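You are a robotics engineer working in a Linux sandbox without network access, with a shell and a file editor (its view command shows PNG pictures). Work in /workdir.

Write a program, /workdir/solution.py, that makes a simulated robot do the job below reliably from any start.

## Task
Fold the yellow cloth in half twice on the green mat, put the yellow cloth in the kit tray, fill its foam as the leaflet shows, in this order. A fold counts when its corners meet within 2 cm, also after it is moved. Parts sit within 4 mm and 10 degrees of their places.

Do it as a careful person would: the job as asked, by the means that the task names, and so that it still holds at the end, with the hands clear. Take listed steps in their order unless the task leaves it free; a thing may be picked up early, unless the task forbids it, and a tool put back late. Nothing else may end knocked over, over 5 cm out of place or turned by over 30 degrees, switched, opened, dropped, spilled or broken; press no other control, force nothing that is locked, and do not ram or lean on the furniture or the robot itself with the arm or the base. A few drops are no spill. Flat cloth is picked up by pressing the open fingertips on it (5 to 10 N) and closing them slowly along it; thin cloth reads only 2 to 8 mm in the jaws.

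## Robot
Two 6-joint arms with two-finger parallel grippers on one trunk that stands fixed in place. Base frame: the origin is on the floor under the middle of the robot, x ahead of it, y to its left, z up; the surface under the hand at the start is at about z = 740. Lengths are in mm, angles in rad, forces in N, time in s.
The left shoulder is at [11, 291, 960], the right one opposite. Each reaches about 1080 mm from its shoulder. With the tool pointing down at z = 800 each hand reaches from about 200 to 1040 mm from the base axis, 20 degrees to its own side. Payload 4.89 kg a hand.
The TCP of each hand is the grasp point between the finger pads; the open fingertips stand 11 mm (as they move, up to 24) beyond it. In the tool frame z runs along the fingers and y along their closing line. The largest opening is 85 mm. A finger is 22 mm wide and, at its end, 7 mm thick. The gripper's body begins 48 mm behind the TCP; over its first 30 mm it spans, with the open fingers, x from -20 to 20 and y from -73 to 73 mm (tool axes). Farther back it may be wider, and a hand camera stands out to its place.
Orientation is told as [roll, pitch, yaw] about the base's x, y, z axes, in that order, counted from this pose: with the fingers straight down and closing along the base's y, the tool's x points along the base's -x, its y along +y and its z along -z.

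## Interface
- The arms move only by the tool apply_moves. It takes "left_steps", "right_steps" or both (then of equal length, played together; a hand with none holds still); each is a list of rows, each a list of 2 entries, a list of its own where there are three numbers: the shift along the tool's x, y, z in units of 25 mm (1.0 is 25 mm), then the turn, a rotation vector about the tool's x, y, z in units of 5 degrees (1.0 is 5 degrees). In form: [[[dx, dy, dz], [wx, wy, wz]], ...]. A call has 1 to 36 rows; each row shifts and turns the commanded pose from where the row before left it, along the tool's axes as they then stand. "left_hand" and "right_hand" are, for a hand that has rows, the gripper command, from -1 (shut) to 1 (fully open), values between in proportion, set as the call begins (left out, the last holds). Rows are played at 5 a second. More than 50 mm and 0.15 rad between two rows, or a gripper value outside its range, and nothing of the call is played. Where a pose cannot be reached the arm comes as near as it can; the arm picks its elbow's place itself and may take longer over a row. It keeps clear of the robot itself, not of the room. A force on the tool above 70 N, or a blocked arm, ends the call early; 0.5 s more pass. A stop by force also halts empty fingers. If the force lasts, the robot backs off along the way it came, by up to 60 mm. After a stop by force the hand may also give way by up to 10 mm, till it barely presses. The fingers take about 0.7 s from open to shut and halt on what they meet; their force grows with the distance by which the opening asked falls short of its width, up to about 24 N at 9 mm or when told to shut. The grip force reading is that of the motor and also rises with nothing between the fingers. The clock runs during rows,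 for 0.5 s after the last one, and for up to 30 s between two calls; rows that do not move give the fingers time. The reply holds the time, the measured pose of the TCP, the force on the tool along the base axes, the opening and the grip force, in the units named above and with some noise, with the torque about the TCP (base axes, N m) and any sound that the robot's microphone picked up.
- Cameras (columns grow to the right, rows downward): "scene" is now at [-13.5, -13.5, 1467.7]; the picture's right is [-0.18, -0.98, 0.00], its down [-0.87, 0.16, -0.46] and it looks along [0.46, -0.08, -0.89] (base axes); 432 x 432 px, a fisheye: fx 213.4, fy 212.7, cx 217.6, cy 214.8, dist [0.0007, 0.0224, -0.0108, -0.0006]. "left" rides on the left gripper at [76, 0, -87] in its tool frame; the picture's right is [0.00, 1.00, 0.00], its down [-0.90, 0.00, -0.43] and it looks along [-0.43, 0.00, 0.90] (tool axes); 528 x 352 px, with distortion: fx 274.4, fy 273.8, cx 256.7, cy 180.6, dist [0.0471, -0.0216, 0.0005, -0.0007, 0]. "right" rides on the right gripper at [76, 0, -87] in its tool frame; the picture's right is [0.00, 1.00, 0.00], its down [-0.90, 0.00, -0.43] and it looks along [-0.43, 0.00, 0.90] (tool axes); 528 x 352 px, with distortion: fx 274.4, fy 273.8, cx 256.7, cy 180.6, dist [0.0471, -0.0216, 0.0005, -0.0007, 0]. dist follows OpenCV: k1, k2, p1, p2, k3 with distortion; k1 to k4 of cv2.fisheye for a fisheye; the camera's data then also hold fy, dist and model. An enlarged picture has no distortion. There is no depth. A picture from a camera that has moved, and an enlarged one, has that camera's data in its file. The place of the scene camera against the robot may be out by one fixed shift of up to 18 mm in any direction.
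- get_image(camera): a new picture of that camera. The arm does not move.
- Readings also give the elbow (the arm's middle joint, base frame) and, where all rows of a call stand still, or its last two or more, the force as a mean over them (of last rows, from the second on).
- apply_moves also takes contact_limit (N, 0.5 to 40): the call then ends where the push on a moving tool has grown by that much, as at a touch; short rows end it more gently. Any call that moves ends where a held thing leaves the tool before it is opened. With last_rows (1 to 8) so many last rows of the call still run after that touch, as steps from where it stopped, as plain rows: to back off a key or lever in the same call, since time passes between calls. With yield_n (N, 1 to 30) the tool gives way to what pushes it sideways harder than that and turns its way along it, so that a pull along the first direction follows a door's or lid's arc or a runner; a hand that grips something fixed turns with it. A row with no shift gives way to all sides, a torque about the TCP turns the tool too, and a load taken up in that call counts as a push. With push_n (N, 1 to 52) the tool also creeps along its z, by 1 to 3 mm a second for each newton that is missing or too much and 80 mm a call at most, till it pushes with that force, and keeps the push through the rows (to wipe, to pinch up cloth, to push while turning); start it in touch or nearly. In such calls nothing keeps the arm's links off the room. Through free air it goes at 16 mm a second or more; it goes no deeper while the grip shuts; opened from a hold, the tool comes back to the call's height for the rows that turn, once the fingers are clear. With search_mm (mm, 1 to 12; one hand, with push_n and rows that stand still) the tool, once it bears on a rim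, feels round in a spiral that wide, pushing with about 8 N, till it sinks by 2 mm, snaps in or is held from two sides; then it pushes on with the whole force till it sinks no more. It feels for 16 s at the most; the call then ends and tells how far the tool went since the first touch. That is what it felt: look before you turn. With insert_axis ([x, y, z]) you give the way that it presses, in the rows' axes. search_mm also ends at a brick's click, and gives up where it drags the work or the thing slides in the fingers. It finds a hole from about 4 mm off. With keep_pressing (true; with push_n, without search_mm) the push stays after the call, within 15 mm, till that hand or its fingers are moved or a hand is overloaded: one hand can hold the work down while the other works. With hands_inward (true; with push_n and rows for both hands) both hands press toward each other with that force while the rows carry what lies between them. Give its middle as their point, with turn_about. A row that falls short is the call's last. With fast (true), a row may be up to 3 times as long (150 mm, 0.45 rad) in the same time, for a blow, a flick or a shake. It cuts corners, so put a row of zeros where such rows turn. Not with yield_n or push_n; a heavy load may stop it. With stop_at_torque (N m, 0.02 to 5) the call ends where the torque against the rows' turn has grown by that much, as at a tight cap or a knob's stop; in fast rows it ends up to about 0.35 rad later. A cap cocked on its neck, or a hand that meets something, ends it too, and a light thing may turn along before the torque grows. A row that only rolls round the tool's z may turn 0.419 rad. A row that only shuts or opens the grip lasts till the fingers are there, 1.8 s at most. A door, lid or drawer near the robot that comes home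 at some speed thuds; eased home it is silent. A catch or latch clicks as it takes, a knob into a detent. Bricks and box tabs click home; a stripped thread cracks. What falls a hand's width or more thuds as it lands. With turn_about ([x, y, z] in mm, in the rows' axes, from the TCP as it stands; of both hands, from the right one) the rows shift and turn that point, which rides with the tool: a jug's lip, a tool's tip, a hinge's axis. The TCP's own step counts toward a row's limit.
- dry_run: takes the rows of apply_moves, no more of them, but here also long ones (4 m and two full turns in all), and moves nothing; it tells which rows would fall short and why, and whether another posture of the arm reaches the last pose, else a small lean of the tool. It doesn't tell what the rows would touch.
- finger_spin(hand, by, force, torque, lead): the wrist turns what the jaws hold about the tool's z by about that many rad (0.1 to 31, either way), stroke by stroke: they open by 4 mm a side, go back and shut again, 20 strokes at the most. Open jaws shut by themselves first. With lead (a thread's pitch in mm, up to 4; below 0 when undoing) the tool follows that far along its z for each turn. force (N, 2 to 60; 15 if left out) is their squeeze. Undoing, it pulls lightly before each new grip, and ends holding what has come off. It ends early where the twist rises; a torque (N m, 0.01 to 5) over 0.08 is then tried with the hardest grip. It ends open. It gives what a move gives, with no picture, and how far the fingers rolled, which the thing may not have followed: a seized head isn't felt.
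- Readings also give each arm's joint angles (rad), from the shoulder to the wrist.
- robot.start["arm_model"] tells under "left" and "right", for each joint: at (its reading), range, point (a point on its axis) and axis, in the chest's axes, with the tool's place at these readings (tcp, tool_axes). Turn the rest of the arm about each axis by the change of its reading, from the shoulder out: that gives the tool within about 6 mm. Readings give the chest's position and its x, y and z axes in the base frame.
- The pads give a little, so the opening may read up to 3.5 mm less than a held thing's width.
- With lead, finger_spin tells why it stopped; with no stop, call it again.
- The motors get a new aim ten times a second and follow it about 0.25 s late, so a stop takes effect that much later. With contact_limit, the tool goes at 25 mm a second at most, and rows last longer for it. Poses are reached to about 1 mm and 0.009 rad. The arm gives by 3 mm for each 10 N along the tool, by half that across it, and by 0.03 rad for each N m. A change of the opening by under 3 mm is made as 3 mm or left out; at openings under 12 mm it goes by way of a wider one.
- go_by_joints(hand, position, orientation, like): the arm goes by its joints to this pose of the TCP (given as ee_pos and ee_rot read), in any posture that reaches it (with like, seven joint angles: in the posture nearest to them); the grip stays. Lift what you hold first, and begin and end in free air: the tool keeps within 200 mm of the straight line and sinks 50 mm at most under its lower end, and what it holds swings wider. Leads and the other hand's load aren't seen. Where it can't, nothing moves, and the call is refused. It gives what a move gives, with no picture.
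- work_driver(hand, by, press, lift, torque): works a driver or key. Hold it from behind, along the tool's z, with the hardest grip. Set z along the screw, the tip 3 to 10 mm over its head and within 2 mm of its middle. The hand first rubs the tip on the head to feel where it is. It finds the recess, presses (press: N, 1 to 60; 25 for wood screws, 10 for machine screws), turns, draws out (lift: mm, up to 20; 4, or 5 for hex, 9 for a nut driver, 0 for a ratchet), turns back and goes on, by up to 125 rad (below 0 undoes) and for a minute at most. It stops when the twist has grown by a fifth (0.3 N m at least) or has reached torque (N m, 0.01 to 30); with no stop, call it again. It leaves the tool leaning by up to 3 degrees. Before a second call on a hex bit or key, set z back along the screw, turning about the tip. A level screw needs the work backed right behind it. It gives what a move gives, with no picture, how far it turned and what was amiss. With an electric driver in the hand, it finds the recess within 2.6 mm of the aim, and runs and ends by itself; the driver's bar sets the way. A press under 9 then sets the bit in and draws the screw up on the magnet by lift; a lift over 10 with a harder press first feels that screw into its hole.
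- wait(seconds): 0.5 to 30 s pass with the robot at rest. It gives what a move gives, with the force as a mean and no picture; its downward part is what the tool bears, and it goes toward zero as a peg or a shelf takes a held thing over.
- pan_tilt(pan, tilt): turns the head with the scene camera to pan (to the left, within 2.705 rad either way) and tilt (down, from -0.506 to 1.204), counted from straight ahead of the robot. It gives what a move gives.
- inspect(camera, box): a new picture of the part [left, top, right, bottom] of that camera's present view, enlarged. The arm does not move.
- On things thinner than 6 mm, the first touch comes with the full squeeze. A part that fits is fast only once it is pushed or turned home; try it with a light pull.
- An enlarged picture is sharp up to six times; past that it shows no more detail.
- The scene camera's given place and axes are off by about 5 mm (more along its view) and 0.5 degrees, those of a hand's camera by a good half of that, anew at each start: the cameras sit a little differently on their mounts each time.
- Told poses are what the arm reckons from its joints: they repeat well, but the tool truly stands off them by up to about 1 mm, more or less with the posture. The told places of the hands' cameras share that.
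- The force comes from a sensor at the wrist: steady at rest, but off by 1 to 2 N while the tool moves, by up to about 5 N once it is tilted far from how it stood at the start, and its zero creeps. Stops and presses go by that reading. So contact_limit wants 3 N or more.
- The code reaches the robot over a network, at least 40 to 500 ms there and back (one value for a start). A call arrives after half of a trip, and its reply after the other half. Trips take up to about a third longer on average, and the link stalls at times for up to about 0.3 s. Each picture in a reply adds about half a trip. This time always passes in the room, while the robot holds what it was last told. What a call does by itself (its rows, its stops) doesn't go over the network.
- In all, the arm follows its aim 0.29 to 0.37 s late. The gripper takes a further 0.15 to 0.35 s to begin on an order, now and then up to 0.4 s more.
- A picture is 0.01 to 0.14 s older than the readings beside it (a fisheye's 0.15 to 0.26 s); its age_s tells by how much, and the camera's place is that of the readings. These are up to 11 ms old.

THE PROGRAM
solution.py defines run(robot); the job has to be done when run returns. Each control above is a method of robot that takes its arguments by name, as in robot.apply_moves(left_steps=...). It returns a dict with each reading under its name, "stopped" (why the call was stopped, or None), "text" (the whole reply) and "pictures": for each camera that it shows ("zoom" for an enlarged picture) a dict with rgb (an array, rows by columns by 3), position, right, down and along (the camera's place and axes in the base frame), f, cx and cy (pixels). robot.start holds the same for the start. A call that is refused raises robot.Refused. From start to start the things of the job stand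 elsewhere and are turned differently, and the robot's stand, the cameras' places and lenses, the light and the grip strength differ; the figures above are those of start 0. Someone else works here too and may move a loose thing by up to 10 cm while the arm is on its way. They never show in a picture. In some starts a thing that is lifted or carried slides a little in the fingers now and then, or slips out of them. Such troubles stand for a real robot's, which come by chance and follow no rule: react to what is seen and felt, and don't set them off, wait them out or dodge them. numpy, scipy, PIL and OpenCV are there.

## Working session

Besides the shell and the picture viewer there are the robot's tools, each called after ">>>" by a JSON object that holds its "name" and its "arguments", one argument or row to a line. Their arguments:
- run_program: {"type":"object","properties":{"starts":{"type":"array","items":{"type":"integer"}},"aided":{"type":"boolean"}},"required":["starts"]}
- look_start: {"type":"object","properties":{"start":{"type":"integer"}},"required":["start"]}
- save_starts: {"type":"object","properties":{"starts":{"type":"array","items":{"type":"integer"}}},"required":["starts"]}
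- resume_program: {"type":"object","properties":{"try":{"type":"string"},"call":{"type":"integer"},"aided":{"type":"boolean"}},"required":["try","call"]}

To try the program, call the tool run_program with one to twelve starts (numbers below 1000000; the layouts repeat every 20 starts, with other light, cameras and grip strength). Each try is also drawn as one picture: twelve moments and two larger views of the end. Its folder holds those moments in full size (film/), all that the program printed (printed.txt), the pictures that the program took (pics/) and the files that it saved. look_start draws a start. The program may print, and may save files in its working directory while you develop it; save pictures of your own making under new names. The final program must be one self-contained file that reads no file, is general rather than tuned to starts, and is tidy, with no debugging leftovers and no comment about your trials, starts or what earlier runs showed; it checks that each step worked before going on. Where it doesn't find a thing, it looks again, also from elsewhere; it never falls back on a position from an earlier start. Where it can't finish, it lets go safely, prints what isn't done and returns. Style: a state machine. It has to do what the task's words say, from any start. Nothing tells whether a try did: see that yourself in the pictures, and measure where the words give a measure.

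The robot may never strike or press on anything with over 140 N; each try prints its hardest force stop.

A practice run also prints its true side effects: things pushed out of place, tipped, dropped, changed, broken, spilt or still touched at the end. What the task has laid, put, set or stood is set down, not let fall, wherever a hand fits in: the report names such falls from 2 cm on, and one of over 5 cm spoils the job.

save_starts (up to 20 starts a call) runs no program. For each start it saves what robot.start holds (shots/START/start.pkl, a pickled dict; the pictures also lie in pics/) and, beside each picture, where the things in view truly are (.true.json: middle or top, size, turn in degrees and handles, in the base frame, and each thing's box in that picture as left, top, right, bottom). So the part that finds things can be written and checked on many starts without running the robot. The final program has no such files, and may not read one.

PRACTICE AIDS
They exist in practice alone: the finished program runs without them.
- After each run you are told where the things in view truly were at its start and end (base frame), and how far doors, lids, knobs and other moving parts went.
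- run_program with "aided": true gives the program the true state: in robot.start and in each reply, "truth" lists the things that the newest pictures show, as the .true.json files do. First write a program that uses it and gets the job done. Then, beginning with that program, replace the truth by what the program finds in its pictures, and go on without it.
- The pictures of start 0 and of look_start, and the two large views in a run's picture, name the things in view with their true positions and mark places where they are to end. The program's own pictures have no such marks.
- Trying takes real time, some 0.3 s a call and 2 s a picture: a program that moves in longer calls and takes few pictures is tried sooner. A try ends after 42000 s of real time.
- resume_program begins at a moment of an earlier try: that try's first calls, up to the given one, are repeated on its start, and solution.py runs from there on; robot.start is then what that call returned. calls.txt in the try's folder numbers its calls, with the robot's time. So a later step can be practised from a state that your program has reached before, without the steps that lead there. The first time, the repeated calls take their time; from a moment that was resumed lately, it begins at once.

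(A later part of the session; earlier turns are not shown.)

View /workdir/view/m.png

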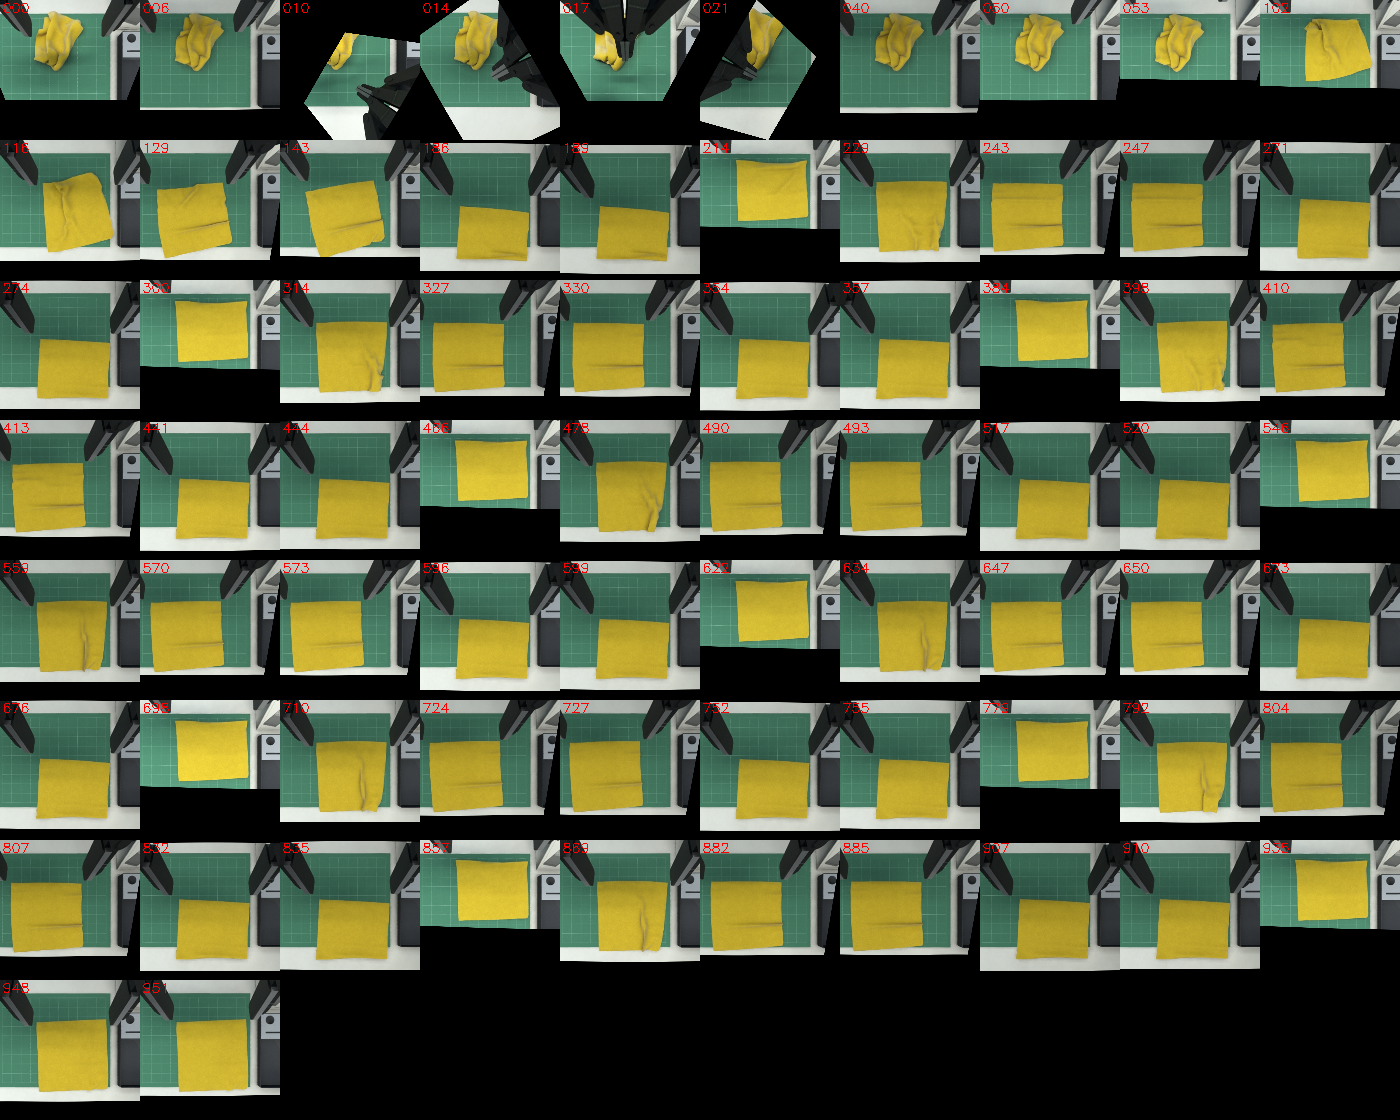

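```bash
cd /workdir && cat src/40_cloth.py
```

```text
# ------------------------------------------------------------------- cloth

class Pair:
    """Both hands side by side on the cloth; its frame lies midway between them."""

    def __init__(self, left, right, splay=0.0, yaws=(-90.0, 90.0)):
        self.frame = Frame((left + right) / 2, bearing(left - right) - 90)
        self.half = norm(left - right) / 2
        self.splay = dict(zip(HANDS, np.broadcast_to(splay, 2)))
        self.yaws = dict(zip(HANDS, yaws))

    def space(self, half):
        """Set the hands so far from the middle, the wrists splayed where they would be too near each other."""
        self.half, self.splay = half, dict.fromkeys(HANDS, np.interp(half, (40, 90), (14, 0)))

    def poses(self, frame, height, lean=0.0):
        """The hands about a frame, at a height over the mat, the wrists leaned back."""
        poses = {}
        for hand in HANDS:
            axes = leaned(tool(frame.yaw + self.yaws[hand]), SIDE[hand] * frame.left, self.splay[hand])
            poses[hand] = at(frame.point(0, SIDE[hand] * self.half), MAT + height), leaned(axes, -frame.ahead, lean)
        return poses

    def along(self, frame, stations):
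        """The path through stations (ahead of a frame, height, lean)."""
        return [self.poses(frame.moved(ahead), height, lean) for ahead, height, lean in stations]

    def toward(self, goal, share):
        """A frame part of the way from the pair's own to another one."""
        start = self.frame
        return Frame(start.origin + share * (goal.origin - start.origin), start.yaw + share * wrap(goal.yaw - start.yaw))

    def carried(self, goal, heights, leans):
        """The path to another frame, with the heights and leans spread evenly along it."""
        return [self.poses(self.toward(goal, share), *(np.interp(share, np.linspace(0, 1, len(values)), values)
                                                       for values in (heights, leans))) for share in np.linspace(0, 1, 9)]


def to_upper_finger(axes):
    return axes[:, 1] * np.sign(axes[2, 1])


def edge_point(outline, frame, left=0.0):
    """Where the outline ends straight ahead of a frame, so far to the left."""
    local = frame.local(outline)
    near = local[np.abs(local[:, 1] - left) < 6]
    if not len(near):
        raise StepFailed("the cloth has an odd shape")
    return frame.point(near[:, 0].max(), left)


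def chord(outline, frame, left=0.0):
    """Where the outline ends ahead of a frame and behind it, so far to the left."""
    return edge_point(outline, frame, left), edge_point(outline, frame.moved(0, 0, 180), -left)


def along_edges(outline, corner, distance):
    """The points of the outline so far from a corner, to either side."""
    start = np.roll(outline, -np.argmin(np.linalg.norm(outline - corner, axis=1)), 0)
    return np.array([side[np.argmax(np.linalg.norm(side - corner, axis=1) > distance)] for side in (start, start[::-1])])


def bluntness(outline, outward, depth=12.0):
    """How much of a square corner's tip the outline lacks."""
    local = Frame(extreme(outline, heading(outward)), outward).local(outline)
    return np.ptp(local[local[:, 0] > -depth, 1]) / 2 - depth


def step_width(outline, yaw):
    """How far apart two corners lie, if they make a step in the outline."""
    ends = [extreme(outline, heading(yaw + turn)) for turn in (20, 70)]
    depth = max(-cv2.pointPolygonTest(np.float32(outline), point.tolist(), True) for point in np.linspace(*ends, 11))
    return norm(ends[0] - ends[1]) - 3 if depth > 4 else 0.0


def top_layer_gap(plan, yaw):
    """From the outermost corner in a close view to the top layer: the largest yellow patch that no edge crosses."""
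    cloth = yellow(plan.rgb) & plan.seen
    outlines = plan.outlines(cloth, 400)
    if outlines:
        grey = np.log(plan.rgb[..., :2].sum(2) + 20)
        any_edge = np.hypot(*slopes(cv2.GaussianBlur(grey, (0, 0), 2)))
        side_edge = np.abs(slopes(cv2.GaussianBlur(grey, (0, 0), 1.5, sigmaY=6))[0])
        hem_line = np.abs(cv2.Sobel(cv2.GaussianBlur(grey, (0, 0), 6, sigmaY=1.2), cv2.CV_32F, 0, 2, ksize=5))
        smooth = [edge < times * np.median(edge[cloth]) for edge, times in ((any_edge, 3.5), (side_edge, 5), (hem_line, 5))]
        tops = plan.outlines(cv2.morphologyEx(np.uint8(cloth & np.all(smooth, 0)), cv2.MORPH_OPEN, disc(31)), 200)
        if tops:
            corner = Frame(extreme(outlines[0], heading(yaw + 60)), yaw)
            SAVE(plan, "gap", [corner.origin, *tops[0][::40]])
            return max(np.linalg.norm(corner.local(tops[0]) * (1.2, 1), axis=1).min() - 1.5, step_width(outlines[0], yaw))
    return np.inf


class Cloth:
    """Opening, folding and stowing the cloth."""

    MET = 18.0          # the widest gap between the corners that will do
    FOLDED = 167, 163   # the folded cloth is longer or wider only if its halves lie shifted
    FLAP = 48.0         # a pleat this far from the hem falls open again by its weight
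    INSET = 13.0        # of a pinch from the side
    FREE_END = 55.0     # of the first fold beyond the right hand, for the left to take
    CORNER, NEAR_HINGE = 135.0, 26.0    # where the hands hold the first fold, from the second
    PAGE_TURN = ((6, -89, 46, 35, 3, 18), (24, -71, 70, 28, 9, 32), (55, -38, 80, 25, 15, 55), (71, -2, 75, 23, 15, 78),
                 (68, 33, 65, 25, 8, 106), (50, 57, 50, 32, 2, 140), (25, 72, 34, 42, 0, 170), (6, 82, 22, 45, 0, 180))
    SWING = (1, 0, -2) + (2, 0, -2) * 5 + (1,) + (0,) * 6
    LAYING = ((230, 137, 30), (180, 128, 30), (140, 118, 30), (100, 106, 30), (75, 92, 30),
              (45, 60, 30), (27, 28, 33), (16, 14, 35), (0, 12, 35))

    def __init__(self, arms, eyes, mat):
        self.arms, self.eyes, self.mat = arms, eyes, mat
        self.home = Frame((min(mat.origin[0] - 65, 675), max(mat.origin[1] - 75, 20)), mat.yaw)
        self.hang = {1: self.home.moved(-105), -1: self.home.moved(810 - self.home.origin[0])}   # by the way it is laid
        self.fold = Frame((mat.origin[0] - 145, min(mat.origin[1] - 30, 110)), mat.yaw)
        self.on_mat = mat, 215
        self.place = mat.origin
        self.outline = None
        self.allowed_curl = 7.0     # of a corner; more is put up with if it does not come out
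        self.trail = mat.ahead      # the side that trailed when it was last laid, and so lies open

    @property
    def hand(self):
        """The hand on the cloth's side."""
        return "left" if self.place[1] > -110 else "right"

    def look(self, distance=420.0, thickness=2.0):
        for _ in range(4):
            picture = self.eyes.look(self.hand, at(self.place, MAT), distance)
            plan = Plan(picture, self.place, 260, MAT + thickness)
            outlines = plan.outlines(yellow(plan.rgb), 5000)
            if not outlines:
                self.place = self.eyes.survey(yellow, 5000)
                continue
            aim, self.place, self.outline = self.place, centroid(outlines[0]), outlines[0]
            if norm(self.place - aim) < 45:
                DEV("look", round(area(self.outline)), box(self.outline)[1].round(), box(self.outline)[0].yaw, TRUE())
                SAVE(plan, "look")
                return
        raise StepFailed("the cloth is not in full view")

    def check_hold(self, hands=HANDS):
        if not all(self.arms.EMPTY < self.arms.width(hand) < 14 for hand in hands):
            raise StepFailed("the cloth is not in the fingers")

    def press(self, poses, opening, force):
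        """Set the open fingertips on the cloth; tells the force readings that go with that press."""
        self.arms.travel({hand: (tip + 30 * UP, axes) for hand, (tip, axes) in poses.items()}, opening, MAT + 110)
        self.arms.rest(poses, 2)
        wanted = {hand: self.arms.force(hand)[2] + force for hand in poses}
        self.arms.follow([{hand: (tip - drawn_back(opening) * UP, axes) for hand, (tip, axes) in poses.items()}], speed=100)
        if not any(self.arms.bear(wanted, opening, opening) < max(1, 0.3 * count) for count in range(14)):
            raise StepFailed("the fingertips do not rest on the cloth")
        DEV("  pressed", {h: round(self.arms.tip(h)[2] - MAT + drawn_back(opening), 1) for h in poses})
        return wanted

    def tighten(self, hands):
        """Jaws that have halted on loose cloth squeeze fully only on a new order."""
        slack = [hand for hand in hands if self.arms.squeeze(hand) < 15]
        if slack:
            self.arms.rest(slack, 1, 3.1)
            self.arms.rest(slack, 1, 0)

    def shut(self, hands):
        self.arms.rest(hands, 1, 0)
        self.tighten(hands)

    def pinch(self, poses, openings, force=3.5):
        """Pinch up the top layer, closing the pressed fingertips step by step; a hand that misses tries the next opening."""
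        for opening in openings:
            wanted = self.press(poses, opening, force)
            steps = [*np.linspace(opening, 14, round((opening - 14) / 9) + 1), 0]
            for before, after in zip(steps, steps[1:]):
                self.arms.bear(wanted, before, after)
            self.arms.nudge(dict.fromkeys(poses, 1.5 * UP))
            self.tighten(poses)
            DEV("  take", {h: (self.arms.width(h), self.arms.squeeze(h)) for h in poses}, TRUE())
            poses = {hand: pose for hand, pose in poses.items() if self.arms.width(hand) < self.arms.EMPTY}
            if not poses:
                return
        raise StepFailed("the fingers did not catch the cloth")

    def let_go(self):
        """Open the jaws at once, so that the pleat in them springs out, and leave upward."""
        self.arms.rest(HANDS, 5, 70)
        self.arms.follow([{hand: self.arms.body.raised(hand, *self.arms.poses()[hand], MAT + 70) for hand in HANDS}], speed=120)

    def set_down(self):
        """Lay whatever the fingers still hold aloft on the mat, trailing, and let it go."""
        hands = [hand for hand in HANDS if self.arms.EMPTY < self.arms.width(hand) < 14 and self.arms.tip(hand)[2] > MAT + 30]
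        if hands:
            for hand in set(HANDS) - set(hands):
                self.arms.shift([hand], vec(0, 40 * SIDE[hand], 20))
                self.arms.travel({hand: self.arms.PARK[hand]})
            middle = np.mean([self.arms.tip(hand) for hand in hands], 0)
            onward = 1 if middle[0] < self.home.origin[0] else -1
            points = at(self.home.origin, max(middle[2], MAT + 60)), at(self.home.point(130 * onward, 0), MAT + 15)
            self.arms.follow([{hand: (self.arms.tip(hand) + point - middle, self.arms.axes(hand)) for hand in hands}
                              for point in points], speed=120)
            self.place, self.trail = self.home.origin, -onward * self.home.ahead
        self.let_go()

    def corners(self, outward, fan=45.0):
        return [extreme(self.outline, heading(outward + turn)) for turn in (fan, -fan)]

    def draw_near(self):
        """Drag the cloth toward the robot, till both hands reach its far end."""
        way = unit(vec(200, 0) - self.place)
        ends = list(zip(HANDS, self.corners(0)))
        pull = next((pull for pull in range(0, 250, 10)
                     if all(self.arms.body.reaches(hand, at(end + pull * way, MAT + 130), tool()) for hand, end in ends)), 250) + 40
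        self.drag({"left": self.place}, way, pull, 50)
        self.trail = -way

    def drag(self, spots, way, distance, opening=30):
        """Draw the cloth along under pressed fingertips; what is tucked under on the trailing side rolls out."""
        self.press({hand: (at(spot, MAT + 3), tool(wrap(bearing(way), 180))) for hand, spot in spots.items()}, opening, 6)
        self.arms.shift(spots, at(distance * way, 0), speed=70, push_n=7)
        DEV("  dragged", [self.arms.force(h) for h in spots], TRUE())
        self.arms.nudge(dict.fromkeys(spots, 30 * UP), opening + 4)
        self.place = self.place + distance * way

    def smooth(self):
        """Drag the laid cloth by its near edge, then to the left unless it is flat, and back if a side is still tucked under."""
        self.look()
        out, size = box(self.outline, 180)
        if self.trail @ out.ahead < 0 or size[1] < 0.85 * CLOTH or area(self.outline) < 0.6 * CLOTH ** 2:
            return
        right, left = self.corners(out.yaw)
        corner, past_tray = Frame(left, out.yaw), heading(min(out.yaw, self.mat.yaw + 183))
        self.drag({hand: edge_point(self.outline, corner, run) - 28 * out.ahead
                   for hand, run in zip(HANDS, (42, max(corner.local(right)[1] - 45, 205)))}, past_tray, 135)
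        self.look()
        if not self.lies_open():
            self.drag_aside(90, 120)
            self.look()
            if area(self.outline) < 0.9 * CLOTH ** 2:
                self.drag_aside(-90, np.clip(self.mat.local(self.outline)[:, 1].min() + 225, 1, 120))

    def drag_aside(self, outward, distance):
        out = box(self.outline, outward)[0]
        self.drag({"left": edge_point(self.outline, out, -10) - 24 * out.ahead}, out.ahead, distance, 78)

    def lies_open(self):
        """Whether the cloth makes its full square, with no pleat in it and no corner tucked in."""
        frame, size = box(self.outline)
        diagonals = sum(np.ptp(self.outline @ heading(frame.yaw + turn)) for turn in (45, -45))
        if area(self.outline) < 0.93 * CLOTH ** 2 or any(abs(size - CLOTH) > 14) or diagonals < 2.66 * CLOTH:
            return False
        across, *spans = (norm(np.subtract(*chord(self.outline, frame.moved(0, 0, turn), left)))
                          for turn, left in product((90, 0), (0, 120, -120)))
        tuck = max(bluntness(self.outline, frame.yaw + turn) for turn in (45, 135, 225, 315))
        DEV("  diagonals", diagonals, "across", across, "spans", np.round(spans), "tuck", [round(bluntness(self.outline, frame.yaw + turn), 1) for turn in (135, 225, 315, 45)])
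        return across > CLOTH - 6.5 and min(spans) > CLOTH - 21 and tuck < 14

    def curled_corners(self, limit):
        """Which way the blunt ones of the two far corners point."""
        yaw = box(self.outline)[0].yaw
        return [yaw + turn for turn in (45, -45) if bluntness(self.outline, yaw + turn) > limit]

    def uncurl(self):
        """Stroke the far corners flat; once they are inside the folds, nothing shows them or gets at them."""
        for outward in self.curled_corners(6):
            corner, axes = Frame(extreme(self.outline, heading(outward)), outward), tool(wrap(outward - 90, 180))
            self.arms.travel({"left": (at(corner.point(-35, 0), MAT + 30), axes)}, 0, MAT + 110)
            self.arms.follow([{"left": (at(corner.point(run, 0), MAT + height), axes)} for run, height in ((-35, 5), (-15, 3), (20, 3))],
                             speed=25, contact_limit=5)
            DEV("  stroked", outward, TRUE())
            self.arms.nudge({"left": 30 * UP})
            self.look()
        if self.curled_corners(self.allowed_curl) or not self.lies_open():
            self.allowed_curl += 2
< truncated lines 271-275 >
...key=lambda ends: -ends[0][1]),
                                  ((-90, 90), (90, 90), (-90, -90))):
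            inward = unit(self.place - (ends[0] + ends[1]) / 2)
            sides = [unit(extreme(along_edges(self.outline, corner, 60), inward) - corner) for corner in ends]
            spots = [corner + self.FLAP * side + self.INSET * left_of(side) * np.sign(left_of(side) @ (self.place - corner))
                     for corner, side in zip(ends, sides)]
            pair = Pair(*spots, yaws=yaws)
            pair.space(pair.half)
            onward = -np.sign(pair.frame.ahead @ inward)
            grips = {hand: (at(spot, MAT + 4), leaned(tool(bearing(-onward * side) + pair.yaws[hand]),
                                                      SIDE[hand] * pair.frame.left, pair.splay[hand]))
                     for hand, spot, side in zip(HANDS, spots, sides)}
            start = {hand: (tip + 60 * UP, axes) for hand, (tip, axes) in grips.items()}
            pair.frame = pair.frame.moved(-40 * onward)
            path = pair.carried(self.hang[onward], (120, 215, 275, 290), (0, 0 if onward > 0 else 22))
            if self.arms.body.gap(start) > 2 * self.arms.LEAST_GAP and self.arms.can_follow(path, start, 10):
                yield grips, pair, onward, path

    def shake_out(self):
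        """Lift the cloth by the ends of the edge that trailed, let it hang taut and lay it down trailing."""
        for _ in range(3):
            plan = next(self.lift_plans(self.corners(box(self.outline, bearing(self.trail))[0].yaw, 50)), None)
            if plan:
                break
            self.draw_near()
            self.look()
        else:
            raise StepFailed("the hands do not both reach the cloth")
        grips, pair, onward, path = plan
        self.pinch(grips, (50, 56, 62))
        self.arms.follow(path)
        hang, lean = self.hang[onward], 0 if onward > 0 else 22
        pair.space(145)
        self.arms.follow([pair.poses(hang, 290, lean)], speed=20, contact_limit=3)
        pair.space(norm(self.arms.tip("left") - self.arms.tip("right")) / 2 - 1)
        DEV("  gap", round(2 * pair.half + 2), onward, [self.arms.width(h) for h in HANDS], TRUE())
        self.arms.follow([pair.poses(hang.moved(onward * run), height, lean if height > 180 else 10) for run, height in
                          ((-15, 255), (30, 212), (160, 75), (240, 28), (320, 10))], speed=150)
        self.arms.rest(HANDS, 4, 26)
        beyond = pair.poses(hang.moved(onward * 365), 0, 10)
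        self.arms.follow([{hand: self.arms.body.raised(hand, *beyond[hand], MAT + height) for hand in HANDS}
                          for height in (16, 60)], speed=90)
        self.place, self.trail = hang.point(onward * 215, 0), -onward * hang.ahead

    def hang_and_lay(self, pair, goal):
        """Let the held cloth hang and swing, so that its layers line up, and lay it down trailing."""
        self.arms.nudge(dict.fromkeys(HANDS, at(24 * pair.frame.ahead, 0)), shares=self.SWING)
        self.arms.follow(pair.carried(goal.moved(235), (175, 147), (10, 30)), speed=150)
        self.arms.rest(HANDS, 2)
        DEV("  hangs", [self.arms.width(h) for h in HANDS], TRUE())
        self.check_hold()
        self.arms.follow(pair.along(goal, self.LAYING), speed=90)
        DEV("  laid", TRUE())
        self.place, self.trail = goal.point(60, 0), goal.ahead

    def fold_once(self):
        """Lift the middle line till both halves hang together and lay them down; both hands keep their hold."""
        frame = box(self.outline)[0]
        middle = Pair(*(np.mean(chord(self.outline, frame, left), 0) for left in (90, -90))).frame
        left, right = chord(self.outline, middle.moved(0, 0, 90))
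        curled = (CLOTH - norm(left - right)) / 2       # under the right edge
        pair = Pair(left - self.INSET * middle.left, right + (self.FREE_END - curled) * middle.left, yaws=(-90, -90))
        self.pinch(pair.poses(pair.frame, 2), (39, 42, 45), 5)
        self.arms.follow([pair.poses(pair.frame, 20), pair.poses(pair.frame, 175, 10)], speed=110)
        self.hang_and_lay(pair, self.fold.moved(0, CLOTH / 2 - self.INSET - pair.half))

    def on_fold(self, hand, ahead, left, height, lean=45.0, aside=0.0, turn=0.0):
        """A hand's pose about the middle of the first fold, with its wrist leaned back and aside to the left."""
        axes = leaned(tool(self.fold.yaw - 90 + turn), self.fold.left, aside)
        return {hand: (at(self.fold.point(ahead, left), MAT + height), leaned(axes, -self.fold.ahead, lean))}

    def gape(self, hands, opening, next_opening):
        """Open or close leaned jaws so that the lower finger stays in its place."""
        openings = np.linspace(opening, next_opening, int(abs(next_opening - opening) / 18) + 2)
        for before, after in zip(openings, openings[1:]):
            self.arms.nudge({hand: (after - before) / 2 * to_upper_finger(self.arms.axes(hand))
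                             + (drawn_back(after) - drawn_back(before)) * self.arms.axes(hand)[:, 2] for hand in hands}, after)

    def fold_twice(self):
        """The right hand turns its half over like a page and hands its end to the left, which presses both ends together."""
        self.gape(["left"], 3, 14)
        self.arms.follow([self.on_fold("left", 3, self.CORNER, 12, aside=34)], speed=60)
        self.gape(["left"], 14, 66)
        self.arms.follow([self.on_fold("right", *station) for station in self.PAGE_TURN], speed=110)
        self.arms.follow([self.on_fold("right", 5, 102, 18, turn=180)], speed=60)
        self.check_hold(["right"])
        SHOT("over")
        self.gape(["left"], 66, 14)
        self.shut(["left"])
        DEV("  met", [self.arms.width(h) for h in HANDS], TRUE())
        self.check_hold()

    def square_up(self):
        """The right hand runs along its edge to the second fold, and both lay the cloth down anew."""
        self.arms.rest(["right"], 1, 14)
        self.arms.follow([self.on_fold("right", 3, left, 14, turn=180) for left in (85, self.NEAR_HINGE)], speed=50)
        self.shut(["right"])
        self.regrip(self.on_fold("left", 3, self.CORNER, 11, aside=12))
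        DEV("  zipped", [self.arms.width(h) for h in HANDS], TRUE())
        SHOT("zipped")
        pair = Pair(self.fold.point(0, self.CORNER), self.fold.point(0, self.NEAR_HINGE), (12, 0))
        goal, pair.frame = pair.frame, pair.frame.moved(110)
        self.arms.follow(pair.along(goal, ((10, 40, 40), (50, 110, 30), (110, 175, 10))), speed=110)
        self.hang_and_lay(pair, goal)

    def regrip(self, poses):
        self.arms.rest(poses, 1, 12)
        self.arms.follow([poses], speed=50)
        self.shut(poses)
        self.check_hold(poses)

    def leave(self):
        """Let the folded cloth go, with its held corner bent up a little, so that a finger gets under it again."""
        self.arms.rest(["right"], 1, 14)
        self.arms.follow([self.on_fold("right", *station, 35, turn=180) for station in ((-2, 38, 14), (-25, 38, 45), (-40, -40, 70))], speed=60)
        self.regrip(self.on_fold("left", -5, self.CORNER, 11, 35))
        self.arms.follow([self.on_fold("left", 2, self.CORNER, 8, 0), self.on_fold("left", 6, self.CORNER, 7, -20)], speed=60)
        self.arms.rest(["left"], 1, 16)
        self.arms.shift(["left"], 30 * UP, speed=60)

    def check_folded(self, within, slack=0.0):
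        """See that the cloth makes a square of half its side, inside a (frame, half size)."""
        self.look(300, 4)
        size = box(self.outline)[1]
        if any(size < CLOTH / 2 - 11) or any(size - slack > self.FOLDED) or area(self.outline) < 0.88 * size.prod():
            raise StepFailed("the cloth does not lie folded")
        if np.abs(within[0].local(self.outline)).max() > within[1]:
            raise StepFailed("the cloth is not in its place")

    def open_corner(self):
        """The frame at the folded cloth's corner where its own four corners meet."""
        yaw = box(self.outline, bearing(self.trail))[0].yaw
        return Frame(self.corners(yaw, 55)[0], yaw)

    def corner_gap(self, within, slack=0.0):
        self.check_folded(within, slack)
        corner = self.open_corner()
        middle = at(corner.point(-22, -24), MAT + 3)
        self.eyes.aim(self.hand, middle, 230, corner.yaw - 80, 30)
        plan = Plan(self.eyes.close_up(self.hand, middle), middle, 42, middle[2], 0.2)
        DEV("  gap seen", top_layer_gap(plan, corner.yaw), TRUE())
        return top_layer_gap(plan, corner.yaw)

    def pat_corners(self):
        """Press the four corners down on each other."""
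        corner = self.open_corner()
        tip, axes = at(corner.point(-14, -14), MAT), tool(corner.yaw)
        self.arms.travel({self.hand: (tip + 40 * UP, axes)}, 0, MAT + 60)
        self.arms.follow([{self.hand: (tip, axes)}], speed=25, contact_limit=8)
        DEV("  pat", self.arms.tip(self.hand)[2] - MAT, self.arms.force(self.hand), TRUE())
        self.arms.nudge({self.hand: 40 * UP})
        DEV("  patted", TRUE())

    def draw_top(self, gap):
        """Draw the top layer with one fingertip toward the other, a stop beside the cloth, too near for the rest to arch."""
        side, opening = self.open_corner().moved(-45, 0, 90), np.clip(gap + 12, 32, 48)
        axes = leaned(tool(side.yaw - 90), side.ahead, np.degrees(2.5 / (opening - 8)))
        stop = at(edge_point(self.outline, side) + 3 * side.ahead, MAT + 2.2)
        tip = stop + opening / 2 * to_upper_finger(axes) + drawn_back(opening) * axes[:, 2]
        self.arms.travel({self.hand: (tip + 35 * UP, axes)}, opening, MAT + 60)
        self.arms.follow([{self.hand: (tip, axes)}], speed=25, contact_limit=4)
        self.arms.rest([self.hand], 1, opening - 8)
        self.gape([self.hand], opening - 8, 16)
        DEV("  drawn", opening, self.arms.tip(self.hand)[2] - MAT, self.arms.force(self.hand), TRUE())
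        self.arms.nudge({self.hand: 35 * UP})

    def even_out(self, within):
        """Bring the corners of the folded cloth together, and see that they meet."""
        gap = self.corner_gap(within, slack=6)
        self.pat_corners()
        for enough in (11, 14, self.MET):
            self.draw_top(gap)
            gap = self.corner_gap(within)
            if gap < enough:
                return
        raise StepFailed("the cloth's corners do not meet")

    def scoop(self, inset, splay):
        """Turn the first fold up with a fingertip of each hand, go down behind it and shut the jaws.

        The left hand is so far in from the open side, and leaned outward by the splay.
        """
        def lower_finger_at(ahead, height, lean=8.0):
            return {hand: (tip + opening / 2 * to_upper_finger(axes) + drawn_back(opening) * axes[:, 2] + error[hand] * UP, axes)
                    for hand, (tip, axes) in pair.poses(pair.frame.moved(ahead), height, lean).items()}

        frame = box(self.outline, bearing(-self.trail))[0]
        right, left = (frame.local(corner)[1] for corner in self.corners(frame.yaw, 60))
        pair = Pair(edge_point(self.outline, frame, left + inset), edge_point(self.outline, frame, right - 26), (splay, 10))
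        opening, error = 66, dict.fromkeys(HANDS, 0)
        self.press(lower_finger_at(-7, 2 + drawn_back(opening)), opening, 2.5)
        error = {hand: max(self.arms.tip(hand)[2] - tip[2], -1) for hand, (tip, _) in lower_finger_at(-7, 1).items()}
        for stations in ([(-7, 2.5)], [(4, 2)], [(7, 9), (12.5, 14)], [(12.5, 2.5)], [(12, 4.5, 28)]):
            self.arms.follow([lower_finger_at(*station) for station in stations], speed=25)
        self.gape(HANDS, opening, 14)
        self.shut(HANDS)
        SHOT("shut")
        DEV("  shut", [self.arms.width(h) for h in HANDS], TRUE())
        return pair

    def holds_all_layers(self, pair):
        """Whether both hands hold the cloth and none of it has stayed on the mat under the left one."""
        behind = [[at(pair.frame.point(ahead, pair.half - right), MAT) for ahead in range(4, 24)] for right in range(-10, 40)]
        rgb, seen = sample(self.eyes.picture("left"), behind)
        DEV("  behind", yellow(rgb).mean(), seen.mean(), [self.arms.width(h) for h in HANDS])
        return (yellow(rgb) & seen).mean() < 0.1 and min(map(self.arms.width, HANDS)) > self.arms.EMPTY

    def lift_folded(self):
        """Take the folded cloth by its first fold. A top half that comes alone is put back so that the other one shows."""
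        self.check_folded(self.on_mat)
        for inset, splay in ((17, 0), (32, 3), (40, 6), (24, 0)):
            pair = self.scoop(inset, splay)
            with suppress(HoldLost):
                self.arms.follow([pair.poses(pair.frame.moved(32), 45, 30)], speed=80)
            if self.holds_all_layers(pair):
                return pair
            self.arms.follow([pair.poses(pair.frame.moved(17), 9, 28)], speed=60)
            self.arms.rest(HANDS, 1, 18)
            self.arms.follow(pair.along(pair.frame, ((-5, 14, 28), (-15, 50, 28))), speed=60)
            self.even_out(self.on_mat)
        raise StepFailed("the fingers do not get under the folded cloth")

    def stow(self, bay):
        """Draw the folded cloth over the foam into the tray."""
        pair = self.lift_folded()
        pair.frame = pair.frame.moved(80)
        self.arms.follow(pair.carried(bay.moved(170), (175, 200, 200, 185), (20, 45)), speed=120)
        self.arms.rest(HANDS, 2)
        DEV("  hangs", [self.arms.width(h) for h in HANDS], TRUE())
        self.check_hold()
        self.arms.follow(pair.along(bay, ((170, 170, 45), (130, 160, 42), (95, 143, 38), (60, 112, 35), (-5, 52, 25),
                                          (-40, 25, 12), (-53, 11, 4), (-65, 10, 0))), speed=70)
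        self.arms.rest(HANDS, 1, 18)
        self.arms.shift(HANDS, 50 * UP, speed=60)
        self.place, self.trail = bay.origin, bay.ahead

    def fetch(self):
        """Bring the cloth back to the mat if it is at the tray, taking it lightly by its middle."""
        self.look()
        if self.mat.local(self.place)[1] > -230:
            return
        for height in (6, 3.5, 2):
            tip = at(self.place, MAT + height - drawn_back(60))
            self.arms.travel({self.hand: (tip + 50 * UP, tool())}, 60)
            self.arms.follow([{self.hand: (tip, tool())}], speed=25, contact_limit=4)
            for before, after in ((60, 45), (45, 30), (30, 14), (14, 0)):
                self.arms.nudge({self.hand: (drawn_back(before) - drawn_back(after)) * UP}, after)
            self.tighten([self.hand])
            if self.arms.width(self.hand) > self.arms.EMPTY:
                self.arms.follow([{self.hand: self.arms.body.raised(self.hand, at(spot, 0), tool(), MAT + 270)}
                                  for spot in (self.place, self.hang[1].origin)], speed=150)
                self.set_down()
                return self.look()
            self.look()
        raise StepFailed("the fingers did not catch the cloth")
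```

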